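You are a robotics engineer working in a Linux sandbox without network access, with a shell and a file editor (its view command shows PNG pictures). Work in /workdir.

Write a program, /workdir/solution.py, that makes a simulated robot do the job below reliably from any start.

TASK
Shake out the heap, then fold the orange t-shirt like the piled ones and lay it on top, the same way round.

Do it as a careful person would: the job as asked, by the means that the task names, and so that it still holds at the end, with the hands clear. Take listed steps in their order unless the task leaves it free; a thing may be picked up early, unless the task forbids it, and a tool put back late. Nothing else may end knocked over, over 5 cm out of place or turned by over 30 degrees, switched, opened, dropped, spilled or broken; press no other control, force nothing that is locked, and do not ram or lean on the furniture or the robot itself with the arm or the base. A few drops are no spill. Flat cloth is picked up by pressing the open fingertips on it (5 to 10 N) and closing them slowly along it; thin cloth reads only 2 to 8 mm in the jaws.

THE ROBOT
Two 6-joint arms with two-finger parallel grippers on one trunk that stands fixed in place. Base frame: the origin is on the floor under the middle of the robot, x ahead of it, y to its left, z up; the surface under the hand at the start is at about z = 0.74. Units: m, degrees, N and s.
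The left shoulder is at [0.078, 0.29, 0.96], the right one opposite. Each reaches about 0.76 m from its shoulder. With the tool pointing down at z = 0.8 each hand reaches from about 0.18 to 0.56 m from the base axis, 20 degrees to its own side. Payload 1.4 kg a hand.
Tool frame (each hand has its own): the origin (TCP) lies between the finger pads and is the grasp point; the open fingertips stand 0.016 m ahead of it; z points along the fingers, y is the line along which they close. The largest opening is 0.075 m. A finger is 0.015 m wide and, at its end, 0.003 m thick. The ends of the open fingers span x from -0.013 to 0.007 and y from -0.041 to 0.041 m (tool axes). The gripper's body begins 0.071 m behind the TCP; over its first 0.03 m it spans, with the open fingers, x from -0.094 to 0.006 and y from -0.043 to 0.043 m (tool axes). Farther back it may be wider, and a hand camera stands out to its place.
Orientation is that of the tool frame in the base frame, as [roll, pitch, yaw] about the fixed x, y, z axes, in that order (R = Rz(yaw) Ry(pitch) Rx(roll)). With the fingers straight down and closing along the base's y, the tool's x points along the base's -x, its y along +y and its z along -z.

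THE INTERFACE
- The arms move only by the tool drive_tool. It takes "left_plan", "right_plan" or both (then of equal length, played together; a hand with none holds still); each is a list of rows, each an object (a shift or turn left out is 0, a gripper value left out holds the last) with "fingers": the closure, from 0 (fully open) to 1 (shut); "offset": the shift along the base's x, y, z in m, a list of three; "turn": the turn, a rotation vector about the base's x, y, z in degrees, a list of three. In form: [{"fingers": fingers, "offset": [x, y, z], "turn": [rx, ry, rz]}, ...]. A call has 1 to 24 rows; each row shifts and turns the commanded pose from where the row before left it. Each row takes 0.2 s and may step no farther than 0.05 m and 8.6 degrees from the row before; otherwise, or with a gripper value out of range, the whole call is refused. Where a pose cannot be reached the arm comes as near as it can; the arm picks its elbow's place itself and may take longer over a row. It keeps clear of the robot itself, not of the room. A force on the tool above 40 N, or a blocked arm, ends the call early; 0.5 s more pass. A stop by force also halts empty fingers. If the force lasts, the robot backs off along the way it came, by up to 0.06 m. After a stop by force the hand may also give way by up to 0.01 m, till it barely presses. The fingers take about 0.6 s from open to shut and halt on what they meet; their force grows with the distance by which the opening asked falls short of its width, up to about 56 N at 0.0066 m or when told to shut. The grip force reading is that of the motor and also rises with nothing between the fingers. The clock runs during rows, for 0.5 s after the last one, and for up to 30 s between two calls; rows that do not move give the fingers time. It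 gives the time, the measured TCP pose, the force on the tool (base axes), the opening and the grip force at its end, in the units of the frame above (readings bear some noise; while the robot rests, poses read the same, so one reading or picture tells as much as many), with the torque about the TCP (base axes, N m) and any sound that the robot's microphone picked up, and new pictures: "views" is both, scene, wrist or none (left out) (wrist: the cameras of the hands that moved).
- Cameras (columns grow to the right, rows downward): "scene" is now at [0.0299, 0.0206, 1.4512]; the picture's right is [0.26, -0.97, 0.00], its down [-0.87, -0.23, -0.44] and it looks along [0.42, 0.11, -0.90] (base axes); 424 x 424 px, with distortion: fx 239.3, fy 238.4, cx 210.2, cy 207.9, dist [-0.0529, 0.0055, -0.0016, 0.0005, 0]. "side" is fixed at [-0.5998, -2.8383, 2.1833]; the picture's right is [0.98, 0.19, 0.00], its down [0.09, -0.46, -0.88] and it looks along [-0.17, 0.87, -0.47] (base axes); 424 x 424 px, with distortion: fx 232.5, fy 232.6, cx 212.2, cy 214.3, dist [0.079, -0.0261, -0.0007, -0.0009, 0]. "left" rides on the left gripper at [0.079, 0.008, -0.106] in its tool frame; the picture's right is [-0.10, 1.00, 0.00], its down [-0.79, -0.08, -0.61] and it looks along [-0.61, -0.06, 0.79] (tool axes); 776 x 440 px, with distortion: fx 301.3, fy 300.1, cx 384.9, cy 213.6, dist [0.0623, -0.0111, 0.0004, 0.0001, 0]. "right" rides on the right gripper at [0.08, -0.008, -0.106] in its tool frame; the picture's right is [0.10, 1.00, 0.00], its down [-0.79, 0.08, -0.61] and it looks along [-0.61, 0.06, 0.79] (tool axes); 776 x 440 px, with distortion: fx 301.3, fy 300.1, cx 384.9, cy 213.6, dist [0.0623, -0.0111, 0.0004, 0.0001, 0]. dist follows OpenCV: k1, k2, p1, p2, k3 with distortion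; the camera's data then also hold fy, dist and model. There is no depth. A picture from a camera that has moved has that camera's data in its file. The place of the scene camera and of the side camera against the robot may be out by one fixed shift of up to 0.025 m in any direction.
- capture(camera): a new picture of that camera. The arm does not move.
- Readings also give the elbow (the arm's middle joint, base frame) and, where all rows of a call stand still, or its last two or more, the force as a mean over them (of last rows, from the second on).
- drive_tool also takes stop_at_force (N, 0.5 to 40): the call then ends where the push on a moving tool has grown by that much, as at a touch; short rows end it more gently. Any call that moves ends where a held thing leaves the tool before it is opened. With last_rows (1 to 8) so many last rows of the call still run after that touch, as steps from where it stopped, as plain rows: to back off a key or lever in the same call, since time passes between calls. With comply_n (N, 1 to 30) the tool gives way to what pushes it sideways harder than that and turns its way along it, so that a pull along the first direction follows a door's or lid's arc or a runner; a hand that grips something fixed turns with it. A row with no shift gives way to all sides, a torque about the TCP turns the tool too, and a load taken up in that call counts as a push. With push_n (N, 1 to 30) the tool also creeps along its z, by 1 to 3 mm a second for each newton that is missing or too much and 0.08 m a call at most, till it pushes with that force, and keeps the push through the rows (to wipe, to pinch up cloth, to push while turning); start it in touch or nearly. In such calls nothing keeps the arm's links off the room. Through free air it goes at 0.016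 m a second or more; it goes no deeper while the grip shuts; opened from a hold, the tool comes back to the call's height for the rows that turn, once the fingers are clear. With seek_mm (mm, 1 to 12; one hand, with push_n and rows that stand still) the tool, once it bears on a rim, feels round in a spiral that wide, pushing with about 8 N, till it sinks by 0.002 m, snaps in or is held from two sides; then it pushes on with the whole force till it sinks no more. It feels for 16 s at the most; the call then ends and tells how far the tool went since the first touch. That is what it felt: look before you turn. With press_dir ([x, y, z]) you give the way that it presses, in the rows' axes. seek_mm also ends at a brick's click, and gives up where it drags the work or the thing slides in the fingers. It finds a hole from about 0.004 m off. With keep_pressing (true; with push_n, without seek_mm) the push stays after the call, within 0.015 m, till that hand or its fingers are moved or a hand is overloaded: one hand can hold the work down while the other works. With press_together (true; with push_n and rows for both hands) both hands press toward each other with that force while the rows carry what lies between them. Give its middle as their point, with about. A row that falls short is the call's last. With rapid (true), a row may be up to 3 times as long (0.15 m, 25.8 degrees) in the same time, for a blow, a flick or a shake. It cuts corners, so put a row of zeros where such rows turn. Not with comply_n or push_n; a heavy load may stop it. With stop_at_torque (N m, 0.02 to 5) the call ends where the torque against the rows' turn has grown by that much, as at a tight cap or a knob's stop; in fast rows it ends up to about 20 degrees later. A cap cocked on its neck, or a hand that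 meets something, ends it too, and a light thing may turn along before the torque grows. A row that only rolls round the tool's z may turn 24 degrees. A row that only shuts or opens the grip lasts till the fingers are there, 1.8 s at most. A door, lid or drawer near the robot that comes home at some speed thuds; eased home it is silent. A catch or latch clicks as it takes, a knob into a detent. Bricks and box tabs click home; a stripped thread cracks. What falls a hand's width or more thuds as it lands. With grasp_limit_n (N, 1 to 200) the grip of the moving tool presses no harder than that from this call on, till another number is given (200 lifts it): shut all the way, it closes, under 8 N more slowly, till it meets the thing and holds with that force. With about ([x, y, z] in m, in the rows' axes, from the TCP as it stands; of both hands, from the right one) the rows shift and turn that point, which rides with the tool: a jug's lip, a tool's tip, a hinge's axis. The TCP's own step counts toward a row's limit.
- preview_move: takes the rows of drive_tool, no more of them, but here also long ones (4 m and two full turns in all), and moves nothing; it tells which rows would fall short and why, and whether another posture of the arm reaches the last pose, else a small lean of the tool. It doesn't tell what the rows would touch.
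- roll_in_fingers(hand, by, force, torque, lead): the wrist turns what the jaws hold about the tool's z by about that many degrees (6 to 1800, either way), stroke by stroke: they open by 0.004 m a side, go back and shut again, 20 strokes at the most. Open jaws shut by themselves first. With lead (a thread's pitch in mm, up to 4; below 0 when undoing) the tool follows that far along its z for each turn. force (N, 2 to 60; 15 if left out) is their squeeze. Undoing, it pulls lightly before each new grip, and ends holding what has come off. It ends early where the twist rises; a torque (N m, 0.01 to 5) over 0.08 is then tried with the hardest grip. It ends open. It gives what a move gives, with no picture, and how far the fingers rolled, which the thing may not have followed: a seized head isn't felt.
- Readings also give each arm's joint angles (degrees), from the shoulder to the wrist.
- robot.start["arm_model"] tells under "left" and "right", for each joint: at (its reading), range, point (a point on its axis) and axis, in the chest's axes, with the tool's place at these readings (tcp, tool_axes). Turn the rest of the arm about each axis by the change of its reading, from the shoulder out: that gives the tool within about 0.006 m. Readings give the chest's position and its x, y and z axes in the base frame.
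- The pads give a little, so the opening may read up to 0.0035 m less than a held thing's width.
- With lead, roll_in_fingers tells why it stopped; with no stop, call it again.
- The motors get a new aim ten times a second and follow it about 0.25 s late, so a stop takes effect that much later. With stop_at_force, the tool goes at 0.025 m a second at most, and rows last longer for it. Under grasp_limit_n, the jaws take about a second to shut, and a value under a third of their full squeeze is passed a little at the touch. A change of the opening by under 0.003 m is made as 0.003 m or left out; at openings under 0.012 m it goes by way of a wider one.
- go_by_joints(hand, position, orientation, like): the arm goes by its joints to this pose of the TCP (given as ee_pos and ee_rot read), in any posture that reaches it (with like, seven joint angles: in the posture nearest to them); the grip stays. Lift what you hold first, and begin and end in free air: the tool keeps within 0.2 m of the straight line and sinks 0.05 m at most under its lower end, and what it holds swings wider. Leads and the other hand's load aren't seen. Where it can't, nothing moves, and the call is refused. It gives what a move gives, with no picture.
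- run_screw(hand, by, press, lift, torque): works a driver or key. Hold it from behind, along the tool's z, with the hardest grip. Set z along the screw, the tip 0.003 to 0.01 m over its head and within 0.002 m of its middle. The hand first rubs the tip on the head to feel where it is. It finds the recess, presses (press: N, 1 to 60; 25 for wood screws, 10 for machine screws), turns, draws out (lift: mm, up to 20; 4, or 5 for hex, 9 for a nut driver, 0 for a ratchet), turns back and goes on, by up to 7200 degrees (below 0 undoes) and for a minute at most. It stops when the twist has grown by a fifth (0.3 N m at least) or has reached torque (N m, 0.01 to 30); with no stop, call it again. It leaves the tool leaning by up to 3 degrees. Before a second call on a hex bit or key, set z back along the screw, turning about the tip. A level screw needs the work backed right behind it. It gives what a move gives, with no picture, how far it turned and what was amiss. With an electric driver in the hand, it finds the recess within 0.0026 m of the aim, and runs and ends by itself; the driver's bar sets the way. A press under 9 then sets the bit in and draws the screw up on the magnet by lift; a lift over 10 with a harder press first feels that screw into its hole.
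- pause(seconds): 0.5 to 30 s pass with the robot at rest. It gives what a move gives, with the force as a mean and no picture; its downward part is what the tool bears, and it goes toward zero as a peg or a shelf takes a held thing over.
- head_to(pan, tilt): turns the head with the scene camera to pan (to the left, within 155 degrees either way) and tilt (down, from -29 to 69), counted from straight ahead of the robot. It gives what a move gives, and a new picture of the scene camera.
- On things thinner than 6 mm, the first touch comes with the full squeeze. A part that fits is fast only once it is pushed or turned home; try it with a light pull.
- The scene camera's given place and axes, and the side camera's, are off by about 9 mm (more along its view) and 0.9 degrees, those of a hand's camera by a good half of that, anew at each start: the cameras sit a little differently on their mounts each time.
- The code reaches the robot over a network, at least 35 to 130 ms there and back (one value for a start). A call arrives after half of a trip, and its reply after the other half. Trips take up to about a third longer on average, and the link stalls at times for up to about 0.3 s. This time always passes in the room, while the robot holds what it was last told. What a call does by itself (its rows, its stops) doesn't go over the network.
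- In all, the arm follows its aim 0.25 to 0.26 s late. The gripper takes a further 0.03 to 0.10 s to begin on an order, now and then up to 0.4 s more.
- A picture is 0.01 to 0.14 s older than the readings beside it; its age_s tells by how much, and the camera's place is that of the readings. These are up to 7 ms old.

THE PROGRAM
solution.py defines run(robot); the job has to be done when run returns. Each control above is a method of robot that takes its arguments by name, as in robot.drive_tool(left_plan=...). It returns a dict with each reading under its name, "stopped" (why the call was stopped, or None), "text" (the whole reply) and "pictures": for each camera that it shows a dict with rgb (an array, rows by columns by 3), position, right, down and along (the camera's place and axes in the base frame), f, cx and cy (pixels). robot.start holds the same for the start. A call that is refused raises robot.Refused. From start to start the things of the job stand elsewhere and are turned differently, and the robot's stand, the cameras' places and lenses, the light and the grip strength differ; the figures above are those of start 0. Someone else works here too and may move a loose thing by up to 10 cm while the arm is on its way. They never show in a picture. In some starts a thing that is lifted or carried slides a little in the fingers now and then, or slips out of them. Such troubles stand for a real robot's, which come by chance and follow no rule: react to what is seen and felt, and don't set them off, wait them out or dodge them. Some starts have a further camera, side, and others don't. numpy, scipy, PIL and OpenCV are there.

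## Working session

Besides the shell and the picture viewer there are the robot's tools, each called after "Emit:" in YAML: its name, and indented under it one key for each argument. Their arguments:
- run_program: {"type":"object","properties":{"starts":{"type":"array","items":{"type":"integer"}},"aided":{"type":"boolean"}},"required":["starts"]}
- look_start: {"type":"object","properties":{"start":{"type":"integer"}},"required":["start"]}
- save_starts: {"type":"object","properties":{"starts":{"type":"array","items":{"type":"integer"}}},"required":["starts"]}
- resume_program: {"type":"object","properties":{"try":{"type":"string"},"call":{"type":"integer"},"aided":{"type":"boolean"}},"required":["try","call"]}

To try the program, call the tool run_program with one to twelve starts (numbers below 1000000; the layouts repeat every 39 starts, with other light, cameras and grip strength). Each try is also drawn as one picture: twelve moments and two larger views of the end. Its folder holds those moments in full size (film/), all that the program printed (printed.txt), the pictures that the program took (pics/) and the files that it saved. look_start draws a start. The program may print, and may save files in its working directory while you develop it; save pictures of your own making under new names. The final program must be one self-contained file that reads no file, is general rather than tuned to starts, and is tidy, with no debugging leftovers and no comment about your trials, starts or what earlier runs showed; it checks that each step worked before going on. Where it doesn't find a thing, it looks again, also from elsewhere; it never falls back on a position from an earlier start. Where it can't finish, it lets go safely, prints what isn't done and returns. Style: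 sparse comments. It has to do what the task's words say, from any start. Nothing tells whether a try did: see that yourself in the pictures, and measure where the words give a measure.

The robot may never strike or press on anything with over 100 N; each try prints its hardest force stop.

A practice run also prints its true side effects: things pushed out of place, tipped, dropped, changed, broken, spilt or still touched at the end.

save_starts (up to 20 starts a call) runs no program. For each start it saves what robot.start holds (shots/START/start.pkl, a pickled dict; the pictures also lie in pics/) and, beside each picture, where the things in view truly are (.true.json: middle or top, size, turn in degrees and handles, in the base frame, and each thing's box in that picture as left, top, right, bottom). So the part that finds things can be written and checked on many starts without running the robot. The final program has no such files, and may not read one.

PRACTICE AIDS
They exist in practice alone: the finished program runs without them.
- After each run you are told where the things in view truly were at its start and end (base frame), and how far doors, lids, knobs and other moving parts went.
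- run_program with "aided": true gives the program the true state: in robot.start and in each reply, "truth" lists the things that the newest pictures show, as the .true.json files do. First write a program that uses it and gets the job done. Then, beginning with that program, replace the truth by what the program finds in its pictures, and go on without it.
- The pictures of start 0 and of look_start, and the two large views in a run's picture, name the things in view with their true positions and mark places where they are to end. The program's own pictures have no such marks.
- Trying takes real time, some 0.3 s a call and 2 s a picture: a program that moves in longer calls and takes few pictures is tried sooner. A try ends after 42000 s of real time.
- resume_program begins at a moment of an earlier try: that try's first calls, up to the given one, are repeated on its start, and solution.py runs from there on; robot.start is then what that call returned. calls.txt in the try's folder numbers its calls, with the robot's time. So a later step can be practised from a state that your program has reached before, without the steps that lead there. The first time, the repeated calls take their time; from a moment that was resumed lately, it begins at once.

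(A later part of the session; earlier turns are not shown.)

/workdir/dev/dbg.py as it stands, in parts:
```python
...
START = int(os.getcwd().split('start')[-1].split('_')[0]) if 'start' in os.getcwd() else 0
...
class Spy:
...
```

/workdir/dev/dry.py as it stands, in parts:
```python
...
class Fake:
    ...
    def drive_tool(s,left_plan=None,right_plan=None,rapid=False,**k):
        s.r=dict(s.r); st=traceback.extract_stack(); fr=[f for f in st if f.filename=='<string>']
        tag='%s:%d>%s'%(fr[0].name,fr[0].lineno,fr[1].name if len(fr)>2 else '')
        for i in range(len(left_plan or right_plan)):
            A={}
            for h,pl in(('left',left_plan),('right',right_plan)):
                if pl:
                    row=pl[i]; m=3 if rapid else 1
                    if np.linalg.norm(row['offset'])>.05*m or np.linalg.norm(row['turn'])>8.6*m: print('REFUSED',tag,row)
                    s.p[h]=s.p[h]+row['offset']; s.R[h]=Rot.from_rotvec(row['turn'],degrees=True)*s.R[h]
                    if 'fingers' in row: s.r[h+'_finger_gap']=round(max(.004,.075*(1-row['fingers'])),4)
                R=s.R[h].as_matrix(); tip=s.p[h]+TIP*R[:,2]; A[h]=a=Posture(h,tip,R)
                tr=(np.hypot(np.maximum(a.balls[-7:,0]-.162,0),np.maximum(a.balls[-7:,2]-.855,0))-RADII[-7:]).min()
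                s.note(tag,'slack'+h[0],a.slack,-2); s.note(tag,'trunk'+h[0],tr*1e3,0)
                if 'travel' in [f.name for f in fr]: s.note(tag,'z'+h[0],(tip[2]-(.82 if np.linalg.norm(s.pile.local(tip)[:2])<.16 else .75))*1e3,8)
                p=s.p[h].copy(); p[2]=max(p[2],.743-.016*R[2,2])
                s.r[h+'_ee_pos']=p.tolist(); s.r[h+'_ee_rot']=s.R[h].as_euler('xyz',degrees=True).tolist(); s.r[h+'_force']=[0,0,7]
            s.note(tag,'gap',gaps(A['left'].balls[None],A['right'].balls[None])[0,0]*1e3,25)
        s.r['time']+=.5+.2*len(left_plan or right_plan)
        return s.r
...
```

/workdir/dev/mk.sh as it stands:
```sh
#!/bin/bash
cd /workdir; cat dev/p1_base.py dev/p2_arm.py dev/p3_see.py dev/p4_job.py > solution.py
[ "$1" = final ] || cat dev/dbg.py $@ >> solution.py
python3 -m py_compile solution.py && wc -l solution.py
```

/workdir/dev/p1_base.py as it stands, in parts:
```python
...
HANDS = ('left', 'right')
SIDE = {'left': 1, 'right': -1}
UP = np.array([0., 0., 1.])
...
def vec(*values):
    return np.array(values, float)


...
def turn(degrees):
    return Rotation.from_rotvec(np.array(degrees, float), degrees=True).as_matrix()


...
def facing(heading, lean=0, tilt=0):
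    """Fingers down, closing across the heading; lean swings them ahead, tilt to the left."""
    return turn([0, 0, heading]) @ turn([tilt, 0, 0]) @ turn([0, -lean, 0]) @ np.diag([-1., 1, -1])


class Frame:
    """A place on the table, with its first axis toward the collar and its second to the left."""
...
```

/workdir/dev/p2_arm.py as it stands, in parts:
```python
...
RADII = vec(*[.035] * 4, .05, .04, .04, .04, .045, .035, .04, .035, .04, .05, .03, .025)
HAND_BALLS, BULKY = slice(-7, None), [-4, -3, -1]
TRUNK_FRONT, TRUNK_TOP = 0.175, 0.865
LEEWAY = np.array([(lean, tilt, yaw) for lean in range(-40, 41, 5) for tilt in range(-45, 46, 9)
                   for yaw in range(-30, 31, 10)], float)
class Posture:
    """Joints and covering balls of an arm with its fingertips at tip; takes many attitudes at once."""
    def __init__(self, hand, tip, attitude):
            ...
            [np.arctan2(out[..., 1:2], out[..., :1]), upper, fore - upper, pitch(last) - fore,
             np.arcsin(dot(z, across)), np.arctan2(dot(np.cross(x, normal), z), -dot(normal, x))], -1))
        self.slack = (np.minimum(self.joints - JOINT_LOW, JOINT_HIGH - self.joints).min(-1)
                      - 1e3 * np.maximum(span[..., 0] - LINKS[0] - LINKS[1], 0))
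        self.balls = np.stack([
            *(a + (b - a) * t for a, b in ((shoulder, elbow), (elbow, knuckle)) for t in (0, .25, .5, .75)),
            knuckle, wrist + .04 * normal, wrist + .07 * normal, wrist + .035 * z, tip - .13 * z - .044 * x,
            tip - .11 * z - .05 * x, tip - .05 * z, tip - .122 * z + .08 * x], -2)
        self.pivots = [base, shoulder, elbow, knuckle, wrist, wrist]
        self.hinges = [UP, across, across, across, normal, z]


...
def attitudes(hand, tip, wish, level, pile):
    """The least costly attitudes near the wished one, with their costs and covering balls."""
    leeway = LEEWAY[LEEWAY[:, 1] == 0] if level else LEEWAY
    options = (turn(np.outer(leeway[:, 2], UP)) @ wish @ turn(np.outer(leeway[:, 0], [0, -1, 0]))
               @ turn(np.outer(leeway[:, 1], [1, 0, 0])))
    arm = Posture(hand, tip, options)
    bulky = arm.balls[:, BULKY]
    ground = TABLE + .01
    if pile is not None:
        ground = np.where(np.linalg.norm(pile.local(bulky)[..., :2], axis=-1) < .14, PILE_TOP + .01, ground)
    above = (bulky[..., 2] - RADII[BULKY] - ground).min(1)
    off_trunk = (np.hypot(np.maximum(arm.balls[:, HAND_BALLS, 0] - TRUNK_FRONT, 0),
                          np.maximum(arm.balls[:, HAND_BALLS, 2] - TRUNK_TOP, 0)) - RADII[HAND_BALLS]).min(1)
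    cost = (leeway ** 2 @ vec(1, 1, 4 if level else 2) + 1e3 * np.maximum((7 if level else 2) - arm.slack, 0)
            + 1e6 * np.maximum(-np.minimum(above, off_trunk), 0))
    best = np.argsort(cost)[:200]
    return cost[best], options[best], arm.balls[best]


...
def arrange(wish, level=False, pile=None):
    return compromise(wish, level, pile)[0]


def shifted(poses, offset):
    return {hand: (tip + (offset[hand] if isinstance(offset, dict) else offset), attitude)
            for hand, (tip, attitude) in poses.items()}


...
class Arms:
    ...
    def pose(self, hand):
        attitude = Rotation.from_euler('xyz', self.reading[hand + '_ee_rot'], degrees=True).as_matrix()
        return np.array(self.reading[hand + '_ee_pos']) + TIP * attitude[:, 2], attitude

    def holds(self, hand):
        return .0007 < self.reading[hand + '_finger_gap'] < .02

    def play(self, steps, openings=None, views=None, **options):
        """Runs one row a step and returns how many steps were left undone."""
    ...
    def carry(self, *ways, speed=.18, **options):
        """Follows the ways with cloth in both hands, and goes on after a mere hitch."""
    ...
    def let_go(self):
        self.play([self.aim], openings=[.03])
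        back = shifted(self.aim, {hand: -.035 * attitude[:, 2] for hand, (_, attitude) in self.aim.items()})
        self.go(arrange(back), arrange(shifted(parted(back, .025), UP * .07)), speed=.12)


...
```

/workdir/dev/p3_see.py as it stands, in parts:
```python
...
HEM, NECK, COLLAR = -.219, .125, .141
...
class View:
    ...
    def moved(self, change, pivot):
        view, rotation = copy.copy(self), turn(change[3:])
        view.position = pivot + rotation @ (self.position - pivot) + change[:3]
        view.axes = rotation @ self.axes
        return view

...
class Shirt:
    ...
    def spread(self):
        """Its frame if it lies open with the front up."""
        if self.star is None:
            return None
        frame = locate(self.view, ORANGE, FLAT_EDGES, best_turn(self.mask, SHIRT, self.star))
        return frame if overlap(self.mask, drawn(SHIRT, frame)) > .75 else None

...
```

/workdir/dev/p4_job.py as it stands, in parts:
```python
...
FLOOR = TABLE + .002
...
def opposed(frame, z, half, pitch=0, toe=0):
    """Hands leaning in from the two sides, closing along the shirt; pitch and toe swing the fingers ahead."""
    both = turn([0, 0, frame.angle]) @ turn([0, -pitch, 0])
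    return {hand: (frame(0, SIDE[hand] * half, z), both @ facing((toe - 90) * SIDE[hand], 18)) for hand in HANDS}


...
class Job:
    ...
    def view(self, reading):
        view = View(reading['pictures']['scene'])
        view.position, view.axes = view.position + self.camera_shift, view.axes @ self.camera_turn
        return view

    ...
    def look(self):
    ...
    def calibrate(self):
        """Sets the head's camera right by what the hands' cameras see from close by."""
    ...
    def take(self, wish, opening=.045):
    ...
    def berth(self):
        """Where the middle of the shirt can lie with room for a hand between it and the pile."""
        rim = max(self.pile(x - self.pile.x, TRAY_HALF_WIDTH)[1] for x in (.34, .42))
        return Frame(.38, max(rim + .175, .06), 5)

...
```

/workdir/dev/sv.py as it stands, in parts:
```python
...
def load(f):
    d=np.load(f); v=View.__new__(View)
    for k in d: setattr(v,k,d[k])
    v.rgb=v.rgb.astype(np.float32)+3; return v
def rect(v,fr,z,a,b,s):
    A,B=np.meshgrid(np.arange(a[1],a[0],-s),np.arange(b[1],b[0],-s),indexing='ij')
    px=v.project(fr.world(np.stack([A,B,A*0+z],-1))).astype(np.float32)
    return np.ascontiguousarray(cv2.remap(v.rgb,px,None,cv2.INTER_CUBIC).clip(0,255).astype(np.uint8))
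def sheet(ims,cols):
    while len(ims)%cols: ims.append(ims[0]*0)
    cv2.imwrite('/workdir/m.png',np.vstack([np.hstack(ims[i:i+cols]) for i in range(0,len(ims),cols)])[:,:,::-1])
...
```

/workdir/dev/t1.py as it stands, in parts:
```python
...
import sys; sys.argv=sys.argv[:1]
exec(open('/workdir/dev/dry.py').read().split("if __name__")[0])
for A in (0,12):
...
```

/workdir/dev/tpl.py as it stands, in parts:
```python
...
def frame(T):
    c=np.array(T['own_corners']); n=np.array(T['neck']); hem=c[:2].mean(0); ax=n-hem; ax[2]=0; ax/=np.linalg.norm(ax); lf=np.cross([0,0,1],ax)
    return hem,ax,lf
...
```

```bash
cd /workdir && python3 - <<'E'
s=open('dev/p2_arm.py').read()
s=s.replace('''HAND_BALLS, BULKY = slice(-7, None), [-4, -3, -1]
TRUNK_FRONT, TRUNK_TOP = 0.175, 0.865
''','''WRIST, BULKY = slice(8, 11), [-4, -3, -1]
# Balls round a hand (tool axes from the fingertips, and radius), which must clear the trunk's front beam.
HULL = np.array([(-.075, .041, -.078, .027), (-.075, -.041, -.078, .027), (-.008, .016, -.076, .05),
                 (-.008, -.016, -.076, .05), (.097, 0, -.13, .01), (-.012, 0, -.037, .049), (-.042, 0, -.193, .032)])
BEAM_FRONT, BEAM_BOTTOM, BEAM_TOP = .161, .8, .858
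''')
s=s.replace('''        self.pivots = [''','''        hull = np.concatenate([self.balls[..., WRIST, :], tip + HULL[:, :3] @ np.swapaxes(attitude, -1, -2)], -2)
        nearest = np.clip(hull, (-1, -1, BEAM_BOTTOM), (BEAM_FRONT, 1, BEAM_TOP))
        self.clearance = (np.linalg.norm(hull - nearest, axis=-1) - np.r_[RADII[WRIST], HULL[:, 3]]).min(-1)
        self.pivots = [''')
a=s.index('    off_trunk = ('); b=s.index('    cost = (leeway')
s=s[:a]+s[b:]
s=s.replace('-np.minimum(above, off_trunk)','-np.minimum(above, arm.clearance - .01)')
open('dev/p2_arm.py','w').write(s)
s=open('dev/dry.py').read()
s=s.replace("tr=(np.hypot(np.maximum(a.balls[-7:,0]-.162,0),np.maximum(a.balls[-7:,2]-.855,0))-RADII[-7:]).min()","tr=a.clearance").replace("tr*1e3,0)","tr*1e3,4)")
open('dev/dry.py','w').write(s)
E
cat > /tmp/r.py <<'E'
import sys; sys.path.insert(0,'/workdir/dev'); sys.argv=['x']
from dry import *
for y in (0,.05):
  for tilt in (40,45,50,55,60):
    o=[]
    for hd in (10,15,20,25,30):
        A=turn([0,0,-hd])@facing(0,0,tilt)@turn([0,0,180])
        for x in np.arange(.42,.24,-.0025):
            a=Posture('right',vec(x,y,.745),A)
            if a.clearance<.006: break
        o.append('%d: x%.3f j%s'%(hd,x,a.joints[[2,3,5]].round().astype(int)))
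    print(y,tilt,*o,sep=' | ')
E
python3 /tmp/r.py
```

```text
0 | 40 | 10: x0.272 j[ 153  -39 -112] | 15: x0.277 j[ 153  -40 -106] | 20: x0.282 j[ 152  -41 -101] | 25: x0.287 j[151 -41 -96] | 30: x0.290 j[150 -41 -91]
0 | 45 | 10: x0.270 j[ 157  -51 -111] | 15: x0.272 j[ 157  -53 -105] | 20: x0.275 j[ 157  -55 -100] | 25: x0.285 j[155 -54 -96] | 30: x0.295 j[153 -53 -92]
0 | 50 | 10: x0.272 j[ 158  -63 -111] | 15: x0.275 j[ 159  -66 -105] | 20: x0.285 j[ 158  -66 -101] | 25: x0.297 j[156 -65 -97] | 30: x0.307 j[154 -64 -93]
0 | 55 | 10: x0.300 j[ 155  -68 -113] | 15: x0.315 j[ 154  -69 -109] | 20: x0.330 j[ 152  -70 -105] | 25: x0.340 j[ 151  -70 -101] | 30: x0.350 j[150 -70 -97]
0 | 60 | 10: x0.322 j[ 152  -74 -114] | 15: x0.335 j[ 151  -76 -110] | 20: x0.350 j[ 150  -77 -106] | 25: x0.360 j[ 149  -78 -102] | 30: x0.370 j[148 -78 -98]
0.05 | 40 | 10: x0.272 j[ 144  -34 -107] | 15: x0.277 j[ 143  -35 -102] | 20: x0.282 j[142 -35 -97] | 25: x0.287 j[141 -35 -92] | 30: x0.290 j[140 -34 -87]
0.05 | 45 | 10: x0.270 j[ 147  -45 -106] | 15: x0.272 j[ 147  -47 -101] | 20: x0.275 j[147 -47 -96] | 25: x0.285 j[145 -46 -92] | 30: x0.295 j[143 -45 -88]
0.05 | 50 | 10: x0.272 j[ 149  -57 -106] | 15: x0.275 j[ 149  -58 -100] | 20: x0.285 j[148 -58 -97] | 25: x0.297 j[146 -57 -93] | 30: x0.307 j[144 -55 -89]
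0.05 | 55 | 10: x0.300 j[ 147  -63 -108] | 15: x0.312 j[ 146  -64 -104] | 20: x0.325 j[ 145  -64 -100] | 25: x0.335 j[143 -64 -97] | 30: x0.345 j[142 -63 -93]
0.05 | 60 | 10: x0.320 j[ 145  -70 -108] | 15: x0.332 j[ 144  -72 -104] | 20: x0.345 j[ 143  -72 -101] | 25: x0.355 j[142 -72 -98] | 30: x0.365 j[140 -71 -94]
```

```bash
cd /workdir && cat > dev/x.py <<'E'
def run(robot):
    spy = Spy(robot); j = Job(spy); a = j.arms
    j.look(); j.calibrate(); shirt = j.shirt.spread(); pile = j.pile
    grip, place = shirt.moved(HEM + .014), j.berth().moved(0, .07)
    held = j.take(opposed(grip, FLOOR, .11), opening=.04)
    half0 = np.linalg.norm(a.pose('left')[0] - a.pose('right')[0]) / 2
    V = [dict(), dict(cup=35), dict(cup=30, taut=-.015), dict(cup=0, pitch=0, lean=30), dict(speed=.23, drop=1), dict(taut=.008, lean=5, cup=15)]
    for n in range(6):
        k = (n + START) % 6; v = dict(dict(cup=15, taut=.004, pitch=20, lean=18, speed=.15, drop=0), **V[k])
        def holding(frame, height, pitch):
            both = turn([0, 0, frame.angle]) @ turn([0, -pitch, 0])
            return {h: (frame(0, SIDE[h] * (half0 + v['taut']), FLOOR + height), both @ facing((v['cup'] - 90) * SIDE[h], v['lean'])) for h in HANDS}
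        p = v['pitch']
        if n == 0: j.carry(shifted(held, UP * .08 + shirt.axes[0] * .01), holding(grip.moved(.12), .26, 20), holding(place.moved(-.06), .4, p + 10), speed=.2)
        else: j.carry(holding(place.moved(.13), .12, 0), holding(place.moved(.02), .28, p), holding(place.moved(-.06), .4, p + 10), speed=.22)
        high = arrange(holding(place.moved(-.06), .42, p + 10)); low = shifted(high, -UP * .045)
        a.play([high, low] * 3 + [low] * 2, rapid=True)
        if v['drop']:
            j.carry(holding(place.moved(-.14), .42, p), speed=.12)
            way = ((-.1, .39, p), (-.02, .3, p), (.07, .18, 10), (.16, .07, 0), (.21, .014, -15))
        else:
            j.carry(holding(place.moved(-.14), .37, p), speed=.12)
            way = ((-.13, .33, p), (-.055, .26, p * .75), (.06, .155, p / 2), (.15, .07, 0), (.2, .014, -15))
        j.carry(*[holding(place.moved(x), z, q) for x, z, q in way], speed=v['speed'], views='scene')
        s = j.view(a.reading)
        np.savez_compressed('lay%d.npz' % k, rgb=(s.rgb - 3).round().clip(0, 255).astype(np.uint8), position=s.position, axes=s.axes, focal=s.focal, centre=s.centre, lens=s.lens, y=place.y)
    a.let_go()
E
sed -i 's/return .0007 </return .0004 </' dev/p2_arm.py; dev/mk.sh dev/x.py
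```

```text
874 solution.py
```

Emit:
run_program:
  starts: [0,5,8,19,4,14]
  aided: true

```text
start 0: the program ran to its end; ended at 93 s after 34 calls; force stops 0; side effects: none; picture: runs/026_start0/film.png
truly, at the start (base frame, m): orange baby t-shirt middle [0.484, 0.076, 0.742], its own corners (two of the hem, then the upper outer ends) [[0.283, 0.18, 0.742], [0.325, -0.085, 0.744], [0.602, -0.117, 0.743], [0.538, 0.296, 0.743]], the middle of its top edge [0.643, 0.1, 0.742], 100% lying open; folded teal t-shirt middle [0.426, -0.403, 0.794], turned -96.0 degrees; folded blue t-shirt middle [0.429, -0.406, 0.774], turned -96.0 degrees; folded cream t-shirt middle [0.426, -0.41, 0.754], turned -97.0 degrees; clothes tray middle [0.428, -0.403, 0.746], turned -96.0 degrees
truly, at the end (base frame, m): orange baby t-shirt middle [0.439, 0.14, 0.747], its own corners (two of the hem, then the upper outer ends) [[0.561, 0.268, 0.774], [0.593, 0.022, 0.756], [0.382, 0.005, 0.741], [0.339, 0.284, 0.751]], the middle of its top edge [0.278, 0.132, 0.745], 82% lying open; folded teal t-shirt middle [0.426, -0.403, 0.794], turned -96.0 degrees; folded blue t-shirt middle [0.429, -0.406, 0.774], turned -96.0 degrees; folded cream t-shirt middle [0.426, -0.41, 0.754], turned -97.0 degrees; clothes tray middle [0.428, -0.403, 0.746], turned -96.0 degrees

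start 5: the program ran to its end; ended at 93 s after 34 calls; force stops 0; side effects: none; picture: runs/026_start5/film.png
truly, at the start (base frame, m): orange baby t-shirt middle [0.421, 0.04, 0.742], its own corners (two of the hem, then the upper outer ends) [[0.236, 0.171, 0.742], [0.241, -0.098, 0.744], [0.512, -0.167, 0.743], [0.504, 0.251, 0.743]], the middle of its top edge [0.581, 0.043, 0.742], 100% lying open; folded teal t-shirt middle [0.394, -0.364, 0.794], turned -112.0 degrees; folded blue t-shirt middle [0.396, -0.371, 0.774], turned -112.0 degrees; folded cream t-shirt middle [0.392, -0.372, 0.754], turned -113.0 degrees; clothes tray middle [0.395, -0.363, 0.746], turned -112.0 degrees
truly, at the end (base frame, m): orange baby t-shirt middle [0.474, 0.13, 0.748], its own corners (two of the hem, then the upper outer ends) [[0.584, 0.277, 0.762], [0.584, 0.044, 0.764], [0.438, -0.007, 0.741], [0.419, 0.258, 0.741]], the middle of its top edge [0.332, 0.103, 0.743], 75% lying open; folded teal t-shirt middle [0.394, -0.364, 0.794], turned -112.0 degrees; folded blue t-shirt middle [0.396, -0.371, 0.774], turned -112.0 degrees; folded cream t-shirt middle [0.392, -0.372, 0.754], turned -113.0 degrees; clothes tray middle [0.395, -0.363, 0.746], turned -112.0 degrees

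start 8: the program ran to its end; ended at 95 s after 34 calls; force stops 0; side effects: none; picture: runs/026_start8/film.png
truly, at the start (base frame, m): orange baby t-shirt middle [0.48, 0.203, 0.742], its own corners (two of the hem, then the upper outer ends) [[0.283, 0.315, 0.742], [0.315, 0.048, 0.744], [0.592, 0.006, 0.743], [0.541, 0.421, 0.743]], the middle of its top edge [0.639, 0.223, 0.742], 100% lying open; folded teal t-shirt middle [0.404, -0.201, 0.794], turned -96.0 degrees; folded blue t-shirt middle [0.407, -0.205, 0.774], turned -96.0 degrees; folded cream t-shirt middle [0.404, -0.209, 0.754], turned -97.0 degrees; clothes tray middle [0.405, -0.201, 0.746], turned -96.0 degrees
truly, at the end (base frame, m): orange baby t-shirt middle [0.418, 0.163, 0.745], its own corners (two of the hem, then the upper outer ends) [[0.565, 0.294, 0.768], [0.595, 0.07, 0.758], [0.374, 0.02, 0.741], [0.343, 0.292, 0.741]], the middle of its top edge [0.258, 0.145, 0.748], 93% lying open; folded teal t-shirt middle [0.404, -0.201, 0.794], turned -96.0 degrees; folded blue t-shirt middle [0.407, -0.205, 0.774], turned -96.0 degrees; folded cream t-shirt middle [0.404, -0.209, 0.754], turned -97.0 degrees; clothes tray middle [0.405, -0.201, 0.746], turned -96.0 degrees; small cog tray middle [0.545, 0.42, 0.476], turned 90.0 degrees

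start 19: the program ran to its end; ended at 92 s after 34 calls; force stops 0; side effects: none; picture: runs/026_start19/film.png
truly, at the start (base frame, m): orange baby t-shirt middle [0.42, 0.123, 0.742], its own corners (two of the hem, then the upper outer ends) [[0.221, 0.229, 0.742], [0.26, -0.037, 0.744], [0.538, -0.071, 0.743], [0.477, 0.342, 0.743]], the middle of its top edge [0.58, 0.146, 0.742], 100% lying open; folded teal t-shirt middle [0.409, -0.33, 0.794], turned -102.0 degrees; folded blue t-shirt middle [0.412, -0.337, 0.774], turned -101.0 degrees; folded cream t-shirt middle [0.409, -0.34, 0.754], turned -102.0 degrees; clothes tray middle [0.41, -0.329, 0.746], turned -102.0 degrees
truly, at the end (base frame, m): orange baby t-shirt middle [0.433, 0.141, 0.746], its own corners (two of the hem, then the upper outer ends) [[0.594, 0.258, 0.762], [0.596, 0.026, 0.759], [0.376, 0.001, 0.741], [0.365, 0.277, 0.741]], the middle of its top edge [0.27, 0.144, 0.745], 88% lying open; folded teal t-shirt middle [0.409, -0.33, 0.794], turned -102.0 degrees; folded blue t-shirt middle [0.412, -0.337, 0.774], turned -101.0 degrees; folded cream t-shirt middle [0.409, -0.34, 0.754], turned -102.0 degrees; clothes tray middle [0.41, -0.329, 0.746], turned -102.0 degrees

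start 4: the program ran to its end; ended at 97 s after 35 calls; force stops 0; side effects: none; picture: runs/026_start4/film.png
truly, at the start (base frame, m): orange baby t-shirt middle [0.443, 0.145, 0.742], its own corners (two of the hem, then the upper outer ends) [[0.223, 0.199, 0.742], [0.327, -0.049, 0.744], [0.604, -0.015, 0.743], [0.444, 0.371, 0.743]], the middle of its top edge [0.592, 0.206, 0.742], 100% lying open; folded teal t-shirt middle [0.42, -0.256, 0.794], turned -77.0 degrees; folded blue t-shirt middle [0.424, -0.249, 0.774], turned -77.0 degrees; folded cream t-shirt middle [0.422, -0.252, 0.754], turned -78.0 degrees; clothes tray middle [0.421, -0.255, 0.746], turned -77.0 degrees
truly, at the end (base frame, m): orange baby t-shirt middle [0.436, 0.13, 0.745], its own corners (two of the hem, then the upper outer ends) [[0.572, 0.267, 0.759], [0.571, 0.024, 0.755], [0.382, 0.001, 0.741], [0.373, 0.276, 0.741]], the middle of its top edge [0.277, 0.114, 0.747], 87% lying open; folded teal t-shirt middle [0.42, -0.256, 0.794], turned -77.0 degrees; folded blue t-shirt middle [0.424, -0.249, 0.774], turned -77.0 degrees; folded cream t-shirt middle [0.422, -0.252, 0.754], turned -78.0 degrees; clothes tray middle [0.421, -0.255, 0.746], turned -77.0 degrees

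start 14: the program ran to its end; ended at 92 s after 34 calls; force stops 0; side effects: none; picture: runs/026_start14/film.png
truly, at the start (base frame, m): orange baby t-shirt middle [0.467, 0.064, 0.742], its own corners (two of the hem, then the upper outer ends) [[0.28, 0.192, 0.742], [0.289, -0.077, 0.744], [0.561, -0.142, 0.743], [0.547, 0.276, 0.743]], the middle of its top edge [0.627, 0.07, 0.742], 100% lying open; folded teal t-shirt middle [0.372, -0.405, 0.794], turned -64.0 degrees; folded blue t-shirt middle [0.374, -0.4, 0.774], turned -64.0 degrees; folded cream t-shirt middle [0.373, -0.403, 0.754], turned -65.0 degrees; clothes tray middle [0.373, -0.404, 0.746], turned -64.0 degrees
truly, at the end (base frame, m): orange baby t-shirt middle [0.434, 0.146, 0.746], its own corners (two of the hem, then the upper outer ends) [[0.568, 0.27, 0.772], [0.595, 0.03, 0.754], [0.389, -0.008, 0.741], [0.386, 0.283, 0.741]], the middle of its top edge [0.272, 0.142, 0.745], 90% lying open; small cog tray middle [0.545, 0.27, 0.476], turned 90.0 degrees; folded teal t-shirt middle [0.372, -0.405, 0.794], turned -64.0 degrees; clothes tray middle [0.373, -0.404, 0.746], turned -64.0 degrees
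```

```bash
cd /workdir && cat > dev/ly.py <<'E'
import sys,glob
sys.path.insert(0,'/workdir/dev'); from sv import *
ims=[]
for d in sys.argv[1:]:
    fs=sorted(glob.glob(d+'/lay*.npz'))
    for f in fs:
        v=load(f); im=rect(v,Frame(0,float(v.y),0),.746,(.22,.64),(-.24,.24),.0021)
        cv2.putText(im,d.split('start')[-1]+':'+f[-5],(2,12),0,.45,(255,255,0),1); ims.append(im)
sheet(ims,len(fs))
E
python3 dev/ly.py runs/026_start{0,5,8,19,4,14}
```

```text
(no output)
```

View /workdir/m.png

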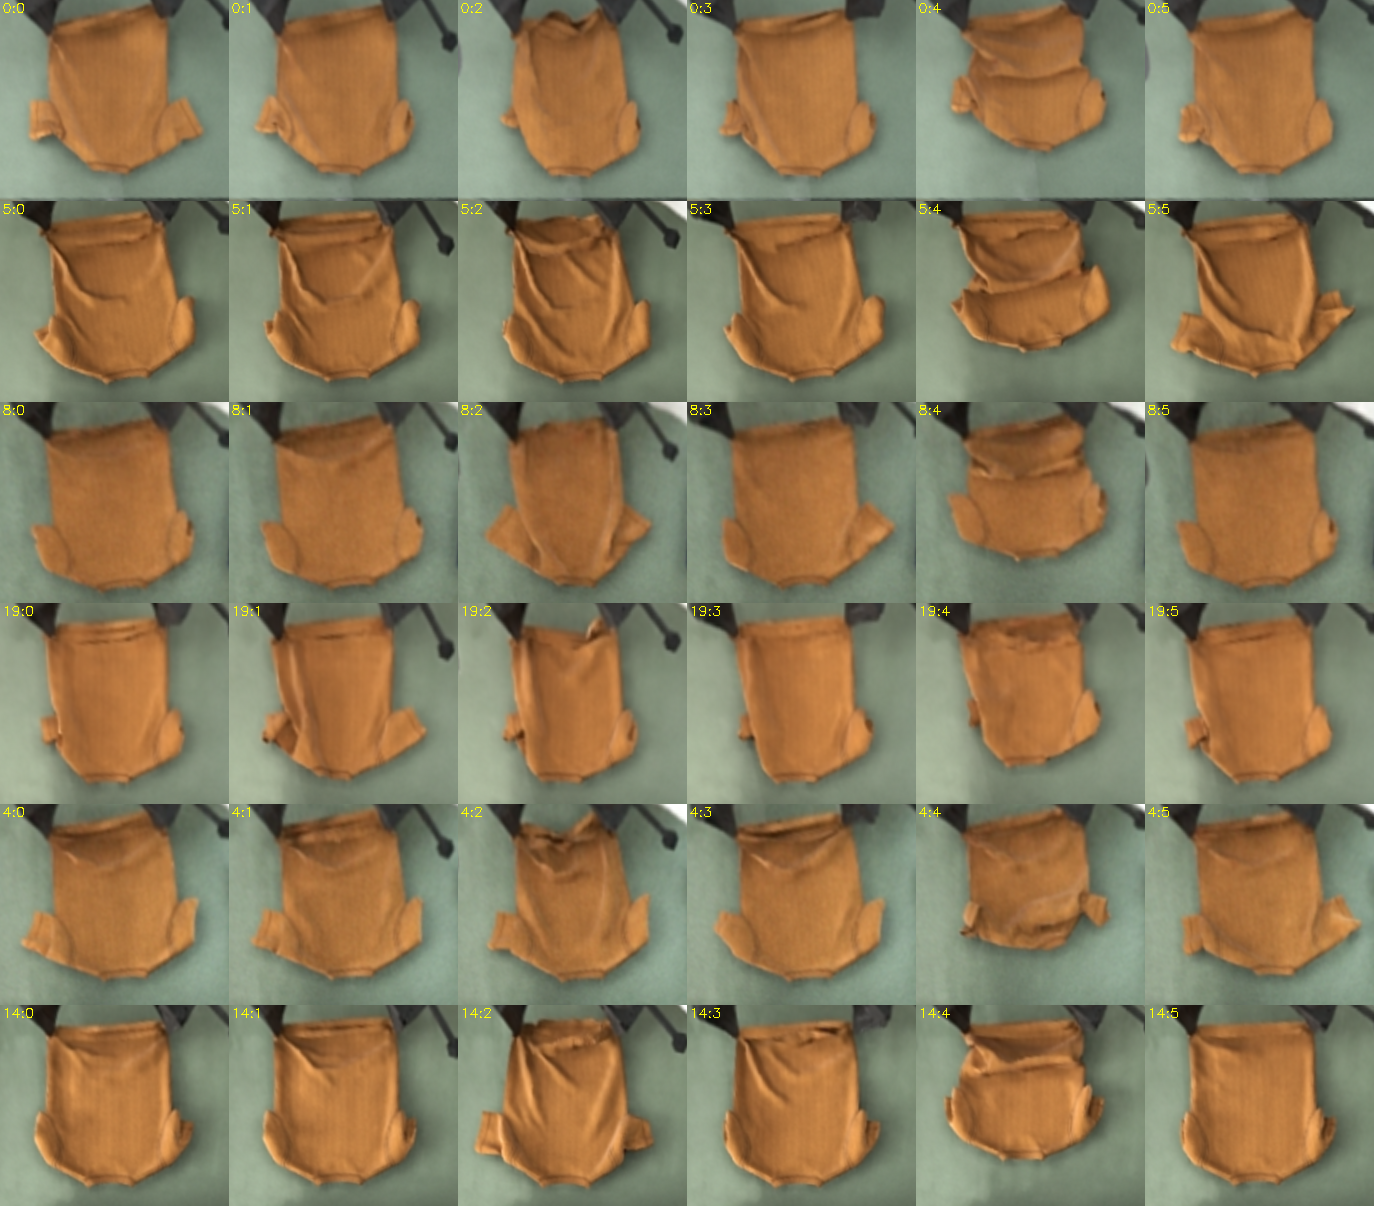

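```bash
cd /workdir; ls; ls dev; wc -l dev/p*.py; cat dev/mk.sh; cat dev/p1_base.py
```

```text
__pycache__
dev
m.png
m1.png
pics
runs
shots
solution.py
start0
top.png
cl.py
dbg.py
dry.py
e1.py
e10.py
e11.py
e12.py
e13.py
e2.py
e3.py
e4.py
e5.py
e6.py
e7.py
e8.py
e9.py
ev.py
fitc.py
fitc2.py
fitk.py
gp.py
kin.py
lib0.py
lib1.py
lib2.py
ly.py
mk.sh
mont.py
p1_base.py
p2_arm.py
p2_old.py
p3_old.py
p3_see.py
p4_023.py
p4_hang.py
p4_job.py
p4_old.py
pk.sh
probe.py
reach.py
reach2.py
reach3.py
seq.py
sm.py
st.py
sv.py
t1.py
tops.py
tpl.py
v.py
vis.py
wfit.py
wp.py
x.py
   71 dev/p1_base.py
  260 dev/p2_arm.py
  228 dev/p2_old.py
  220 dev/p3_old.py
  245 dev/p3_see.py
  168 dev/p4_023.py
  205 dev/p4_hang.py
  201 dev/p4_job.py
  192 dev/p4_old.py
   18 dev/probe.py
 1808 total
#!/bin/bash
cd /workdir; cat dev/p1_base.py dev/p2_arm.py dev/p3_see.py dev/p4_job.py > solution.py
[ "$1" = final ] || cat dev/dbg.py $@ >> solution.py
python3 -m py_compile solution.py && wc -l solution.py
"""Shakes out the orange t-shirt, folds it like the piled ones and lays it on their pile."""
import copy

import cv2
import numpy as np
from scipy.ndimage import binary_fill_holes, distance_transform_edt
from scipy.optimize import least_squares
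from scipy.spatial.distance import cdist
from scipy.spatial.transform import Rotation

HANDS = ('left', 'right')
SIDE = {'left': 1, 'right': -1}
UP = np.array([0., 0., 1.])
TABLE = 0.74
PILE_TOP = 0.804
TIP = 0.016


class Failed(Exception):
    """A step did not work."""


def vec(*values):
    return np.array(values, float)


def dot(a, b):
    return (a * b).sum(-1, keepdims=True)


def unit(degrees):
    return vec(np.cos(np.radians(degrees)), np.sin(np.radians(degrees)), 0)


def turn(degrees):
    return Rotation.from_rotvec(np.array(degrees, float), degrees=True).as_matrix()


def turn_between(start, end):
    return Rotation.from_matrix(end @ start.T).as_rotvec(degrees=True)


def facing(heading, lean=0, tilt=0):
    """Fingers down, closing across the heading; lean swings them ahead, tilt to the left."""
    return turn([0, 0, heading]) @ turn([tilt, 0, 0]) @ turn([0, -lean, 0]) @ np.diag([-1., 1, -1])


class Frame:
    """A place on the table, with its first axis toward the collar and its second to the left."""

    def __init__(self, x, y, angle):
        self.x, self.y, self.angle = x, y, angle
        self.axes = np.array([unit(angle), unit(angle + 90), UP])

    def __call__(self, along, across, z=0.):
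        return self.world(vec(along, across, z))

    def world(self, points):
        return vec(self.x, self.y, 0) + points @ self.axes

    def local(self, points):
        return (points - vec(self.x, self.y, 0)) @ self.axes.T

    def moved(self, along=0., across=0., angle=0.):
        return Frame(*self(along, across)[:2], self.angle + angle)

    def toward(self, other, share):
        return Frame(*(a + (b - a) * share for a, b in
                       ((self.x, other.x), (self.y, other.y), (self.angle, other.angle))))
```

```bash
cd /workdir; cat dev/p2_arm.py
```

```text
# ---------------------------------------------------------------- arms

LINKS = (0.264, 0.2522, 0.0739, 0.1825)
KINK = 13.75
JOINT_LOW, JOINT_HIGH = vec(-150, -84, 30, -83, -70, -112), vec(150, 114, 165, 83, 70, 112)
STIFFNESS = vec(80, 78, 80, 15, 12, 12)
RADII = vec(*[.035] * 4, .05, .04, .04, .04, .045, .035, .04, .035, .04, .05, .03, .025)
WRIST, BULKY = slice(8, 11), [-4, -3, -1]
# Balls round a hand (tool axes from the fingertips, and radius), which must clear the trunk's front beam.
HULL = np.array([(-.075, .041, -.078, .027), (-.075, -.041, -.078, .027), (-.008, .016, -.076, .05),
                 (-.008, -.016, -.076, .05), (.097, 0, -.13, .01), (-.012, 0, -.037, .049), (-.042, 0, -.193, .032)])
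BEAM_FRONT, BEAM_BOTTOM, BEAM_TOP = .161, .8, .858
LEEWAY = np.array([(lean, tilt, yaw) for lean in range(-40, 41, 5) for tilt in range(-45, 46, 9)
                   for yaw in range(-30, 31, 10)], float)


class Posture:
    """Joints and covering balls of an arm with its fingertips at tip; takes many attitudes at once."""

    def __init__(self, hand, tip, attitude):
        x, z = attitude[..., 0], attitude[..., 2]
        base = vec(.06, .3 * SIDE[hand], .96)
        wrist = tip - LINKS[3] * z - .044 * x
        out = (wrist - base) * vec(1, 1, 0)
        out /= np.sqrt(dot(out, out))
        across = np.cross(UP, out)
        last = z - across * dot(z, across)
        last /= np.sqrt(dot(last, last))
        normal = np.cross(last, across)
        shoulder, knuckle = base + .02 * out, wrist - LINKS[2] * last
        span = np.sqrt(dot(knuckle - shoulder, knuckle - shoulder))

        def pitch(v):
            return np.arctan2(dot(v, out), v[..., 2:]) % (2 * np.pi)

        bend = (LINKS[0] ** 2 + span ** 2 - LINKS[1] ** 2) / (2 * LINKS[0] * span)
        upper = pitch(knuckle - shoulder) - np.arccos(np.clip(bend, -1, 1))
        elbow = shoulder + LINKS[0] * (out * np.sin(upper) + UP * np.cos(upper))
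        fore = pitch(knuckle - elbow)
        self.joints = vec(0, 0, KINK, -KINK, 0, 0) + np.degrees(np.concatenate(
            [np.arctan2(out[..., 1:2], out[..., :1]), upper, fore - upper, pitch(last) - fore,
             np.arcsin(dot(z, across)), np.arctan2(dot(np.cross(x, normal), z), -dot(normal, x))], -1))
        self.slack = (np.minimum(self.joints - JOINT_LOW, JOINT_HIGH - self.joints).min(-1)
                      - 1e3 * np.maximum(span[..., 0] - LINKS[0] - LINKS[1], 0))
        self.balls = np.stack([
            *(a + (b - a) * t for a, b in ((shoulder, elbow), (elbow, knuckle)) for t in (0, .25, .5, .75)),
            knuckle, wrist + .04 * normal, wrist + .07 * normal, wrist + .035 * z, tip - .13 * z - .044 * x,
            tip - .11 * z - .05 * x, tip - .05 * z, tip - .122 * z + .08 * x], -2)
        hull = np.concatenate([self.balls[..., WRIST, :], tip + HULL[:, :3] @ np.swapaxes(attitude, -1, -2)], -2)
        nearest = np.clip(hull, (-1, -1, BEAM_BOTTOM), (BEAM_FRONT, 1, BEAM_TOP))
        self.clearance = (np.linalg.norm(hull - nearest, axis=-1) - np.r_[RADII[WRIST], HULL[:, 3]]).min(-1)
        self.pivots = [base, shoulder, elbow, knuckle, wrist, wrist]
        self.hinges = [UP, across, across, across, normal, z]


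def pose_of(hand, joints):
    out, across = unit(joints[0]), unit(joints[0] + 90)
    upper, fore, last = (out * np.sin(a) + UP * np.cos(a) for a in
                         np.radians(np.cumsum(joints[1:4]) - vec(0, KINK, 0)))
    z = last * np.cos(np.radians(joints[4])) + across * np.sin(np.radians(joints[4]))
    x = turn(z * joints[5]) @ np.cross(across, last)
    wrist = vec(.06, .3 * SIDE[hand], .96) + .02 * out + vec(*LINKS[:3]) @ np.array([upper, fore, last])
    return wrist + LINKS[3] * z + .044 * x, np.column_stack([x, np.cross(z, x), z])


def pressing(hand, tip, attitude, force):
    """The command under which the soft joints press the fingertips down at tip with that force."""
    arm = Posture(hand, tip, attitude)
    hinges = np.array(arm.hinges)
    levers = np.cross(hinges, tip - np.array(arm.pivots))
    give = levers @ (-force * UP) / STIFFNESS
    return tip + give @ levers, turn(np.degrees(give @ hinges)) @ attitude


def gaps(left, right):
    apart = cdist(left.reshape(-1, 3), right.reshape(-1, 3)).reshape(*left.shape[:2], *right.shape[:2])
    return (apart - RADII[:, None, None] - RADII).min((1, 3))


def attitudes(hand, tip, wish, level, pile):
    """The least costly attitudes near the wished one, with their costs and covering balls."""
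    leeway = LEEWAY[LEEWAY[:, 1] == 0] if level else LEEWAY
    options = (turn(np.outer(leeway[:, 2], UP)) @ wish @ turn(np.outer(leeway[:, 0], [0, -1, 0]))
               @ turn(np.outer(leeway[:, 1], [1, 0, 0])))
    arm = Posture(hand, tip, options)
    bulky = arm.balls[:, BULKY]
    ground = TABLE + .01
    if pile is not None:
        ground = np.where(np.linalg.norm(pile.local(bulky)[..., :2], axis=-1) < .14, PILE_TOP + .01, ground)
    above = (bulky[..., 2] - RADII[BULKY] - ground).min(1)
    cost = (leeway ** 2 @ vec(1, 1, 4 if level else 2) + 1e3 * np.maximum((7 if level else 2) - arm.slack, 0)
            + 1e6 * np.maximum(-np.minimum(above, arm.clearance - .01), 0))
    best = np.argsort(cost)[:200]
    return cost[best], options[best], arm.balls[best]


def compromise(wish, level=False, pile=None):
    """Keeps the fingertips where wished and turns the hands so that the arms get there: poses and cost."""
    options = [attitudes(hand, *wish[hand], level, pile) for hand in wish]
    total = options[0][0]
    if len(wish) == 2:
        total = total[:, None] + options[1][0] + 2e5 * np.maximum(.036 - gaps(options[0][2], options[1][2]), 0)
    picks = np.unravel_index(total.argmin(), total.shape)
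    return {hand: (wish[hand][0], option[1][i]) for hand, option, i in zip(wish, options, picks)}, total.min()


def arrange(wish, level=False, pile=None):
    return compromise(wish, level, pile)[0]


def shifted(poses, offset):
    return {hand: (tip + (offset[hand] if isinstance(offset, dict) else offset), attitude)
            for hand, (tip, attitude) in poses.items()}


def parted(poses, distance):
    """The poses with each hand that much farther from the other one."""
    line = poses['left'][0] - poses['right'][0]
    return shifted(poses, {hand: line / np.linalg.norm(line) * distance * SIDE[hand] for hand in HANDS})


def jaws(poses, opening):
    """The poses at which the lower fingertips of tilted jaws, that far open, lie at the given ones."""
    return shifted(poses, {hand: attitude[:, 1] * np.sign(attitude[2, 1]) * opening / 2
                           for hand, (_, attitude) in poses.items()})


class Arms:
    """Moves the hands by poses: {hand: (fingertip position, attitude)}."""

    PARKED = {'left': (vec(.25, .52, .96), facing(0, 10)), 'right': (vec(.2, -.58, .98), facing(-40))}

    def __init__(self, robot):
        self.robot, self.reading = robot, robot.start
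        self.aim = {hand: self.pose(hand) for hand in HANDS}

    def pose(self, hand):
        attitude = Rotation.from_euler('xyz', self.reading[hand + '_ee_rot'], degrees=True).as_matrix()
        return np.array(self.reading[hand + '_ee_pos']) + TIP * attitude[:, 2], attitude

    def holds(self, hand):
        return .0004 < self.reading[hand + '_finger_gap'] < .02

    def play(self, steps, openings=None, views=None, **options):
        """Runs one row a step and returns how many steps were left undone."""
        for first in range(0, len(steps), 24):
            plans = {hand + '_plan': [] for hand in steps[0]}
            for i, step in enumerate(steps[first:first + 24], first):
                for hand, (tip, attitude) in step.items():
                    tip0, attitude0 = self.aim[hand]
                    row = {'offset': (tip - tip0 - TIP * (attitude - attitude0)[:, 2]).tolist(),
                           'turn': turn_between(attitude0, attitude).tolist()}
                    if openings is not None:
                        row['fingers'] = float(1 - openings[min(i, len(openings) - 1)] / .075)
                    plans[hand + '_plan'].append(row)
                    self.aim[hand] = tip, attitude
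            if views and first + 24 >= len(steps):
                options['views'] = views
            self.reading = self.robot.drive_tool(**plans, **options)
            if self.reading['stopped'] or 'short by' in self.reading['text']:
                self.aim.update({hand: self.pose(hand) for hand in steps[0]})
                return len(steps) - first
        return 0

    def route(self, ways, speed, rate=40):
        keys = [{hand: self.aim[hand] for hand in ways[0]}, *ways]
        turns = [{h: turn_between(a[h][1], b[h][1]) for h in b} for a, b in zip(keys, ways)]
        times = np.cumsum([0] + [
            max(max(np.linalg.norm(b[h][0] - a[h][0]) / speed, np.linalg.norm(t[h]) / rate, 1e-6) for h in b)
            for a, b, t in zip(keys, ways, turns)])
        steps = []
        for now in np.linspace(0, times[-1], int(times[-1] / .2) + 2)[1:]:
            i = min(np.searchsorted(times, now), len(ways)) - 1
            share = (now - times[i]) / (times[i + 1] - times[i])
            steps.append({h: (tip + (ways[i][h][0] - tip) * share, turn(turns[i][h] * share) @ attitude)
                          for h, (tip, attitude) in keys[i].items()})
        return steps

    def go(self, *ways, speed=.2, rest=0, **options):
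        steps = self.route(ways, speed)
        return not self.play(steps + steps[-1:] * rest, **options)

    def travel(self, goal, **options):
        """Goes through free air by even turns of the joints."""
        for _ in range(2):
            ends = {h: (Posture(h, *self.aim[h]).joints, Posture(h, *goal[h]).joints) for h in goal}
            ways = [{h: pose_of(h, a + (b - a) * share) for h, (a, b) in ends.items()}
                    for share in np.linspace(0, 1, 13)[1:-1]]
            if self.go(*ways, goal, speed=.235, **options):
                return
        raise Failed('the hands could not get to their place')

    def park(self, **options):
        self.travel(self.PARKED, **options)

    def carry(self, *ways, speed=.18, **options):
        """Follows the ways with cloth in both hands, and goes on after a mere hitch."""
        for _ in range(3):
            done = self.go(*ways, speed=speed, **options)
            if not all(map(self.holds, HANDS)):
                raise Failed('the shirt slipped out of the fingers')
            if done:
                return
            distance = [sum(np.linalg.norm(way[h][0] - self.aim[h][0]) for h in HANDS) for way in ways]
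            ways = ways[min(np.argmin(distance) + 1, len(ways) - 1):]
        if distance[-1] > .04:
            raise Failed('the hands could not carry the shirt on')

    def press(self, poses, force=6, **options):
        """Lowers the fingertips on to what lies under them."""
        poses = dict(poses)
        for _ in range(4):
            if not self.go({hand: pressing(hand, *pose, force) for hand, pose in poses.items()},
                           speed=.07, rest=2, **options):
                return False
            felt = {h: self.reading.get(h + '_mean force', self.reading[h + '_force'])[2] for h in poses}
            wrong = [hand for hand in poses if not force - 1.5 < felt[hand] < force + 8]
            if not wrong:
                break
            for hand in wrong:
                tip, attitude = poses[hand]
                height = self.pose(hand)[0][2] - (.002 if felt[hand] < force else 0)
                poses[hand] = vec(tip[0], tip[1], height), attitude
        return True

    def pinch(self, poses, opening):
        """Presses the open fingertips on the cloth and closes them along it."""
        self.go(shifted(poses, UP * .035), openings=[opening])
        if not self.press(poses):
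            return False
        self.play([shifted(self.aim, UP * .0015 * (i % 2)) for i in range(7)],
                  openings=[*np.linspace(opening, .015, 6)[1:], 0])
        return all(map(self.holds, HANDS))

    def let_go(self):
        self.play([self.aim], openings=[.03])
        back = shifted(self.aim, {hand: -.035 * attitude[:, 2] for hand, (_, attitude) in self.aim.items()})
        self.go(arrange(back), arrange(shifted(parted(back, .025), UP * .07)), speed=.12)


    def clasp(self, poses, opening, depth):
        """Slides the lower fingertips, which start at poses, under two opposite edges and shuts the jaws there."""
        self.go(jaws(shifted(poses, UP * .03), opening), openings=[opening])
        if not self.press(jaws(poses, opening), force=3):
            return False
        start = {hand: (vec(*tip[:2], self.pose(hand)[0][2] - abs(attitude[2, 1]) * opening / 2), attitude)
                 for hand, (tip, attitude) in poses.items()}
        end = parted(start, -depth)
        self.go(jaws(shifted(start, -UP * .002), opening), jaws(shifted(end, -UP * .002), opening), speed=.04)
        openings = [*np.linspace(opening, .015, 6)[1:], 0, 0]
        self.play([jaws(end, max(width, .01)) for width in openings], openings=openings)
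        return all(map(self.holds, HANDS))

    def unclasp(self):
        lower = jaws(self.aim, -.01)
        self.play([jaws(lower, width) for width in (.02, .03, .03)], openings=[.02, .03])
        out = arrange(shifted(parted(self.aim, .04), UP * .012))
        self.go(out, speed=.06)
        self.go(arrange(shifted(parted(out, .01), UP * .1)), speed=.15)
```

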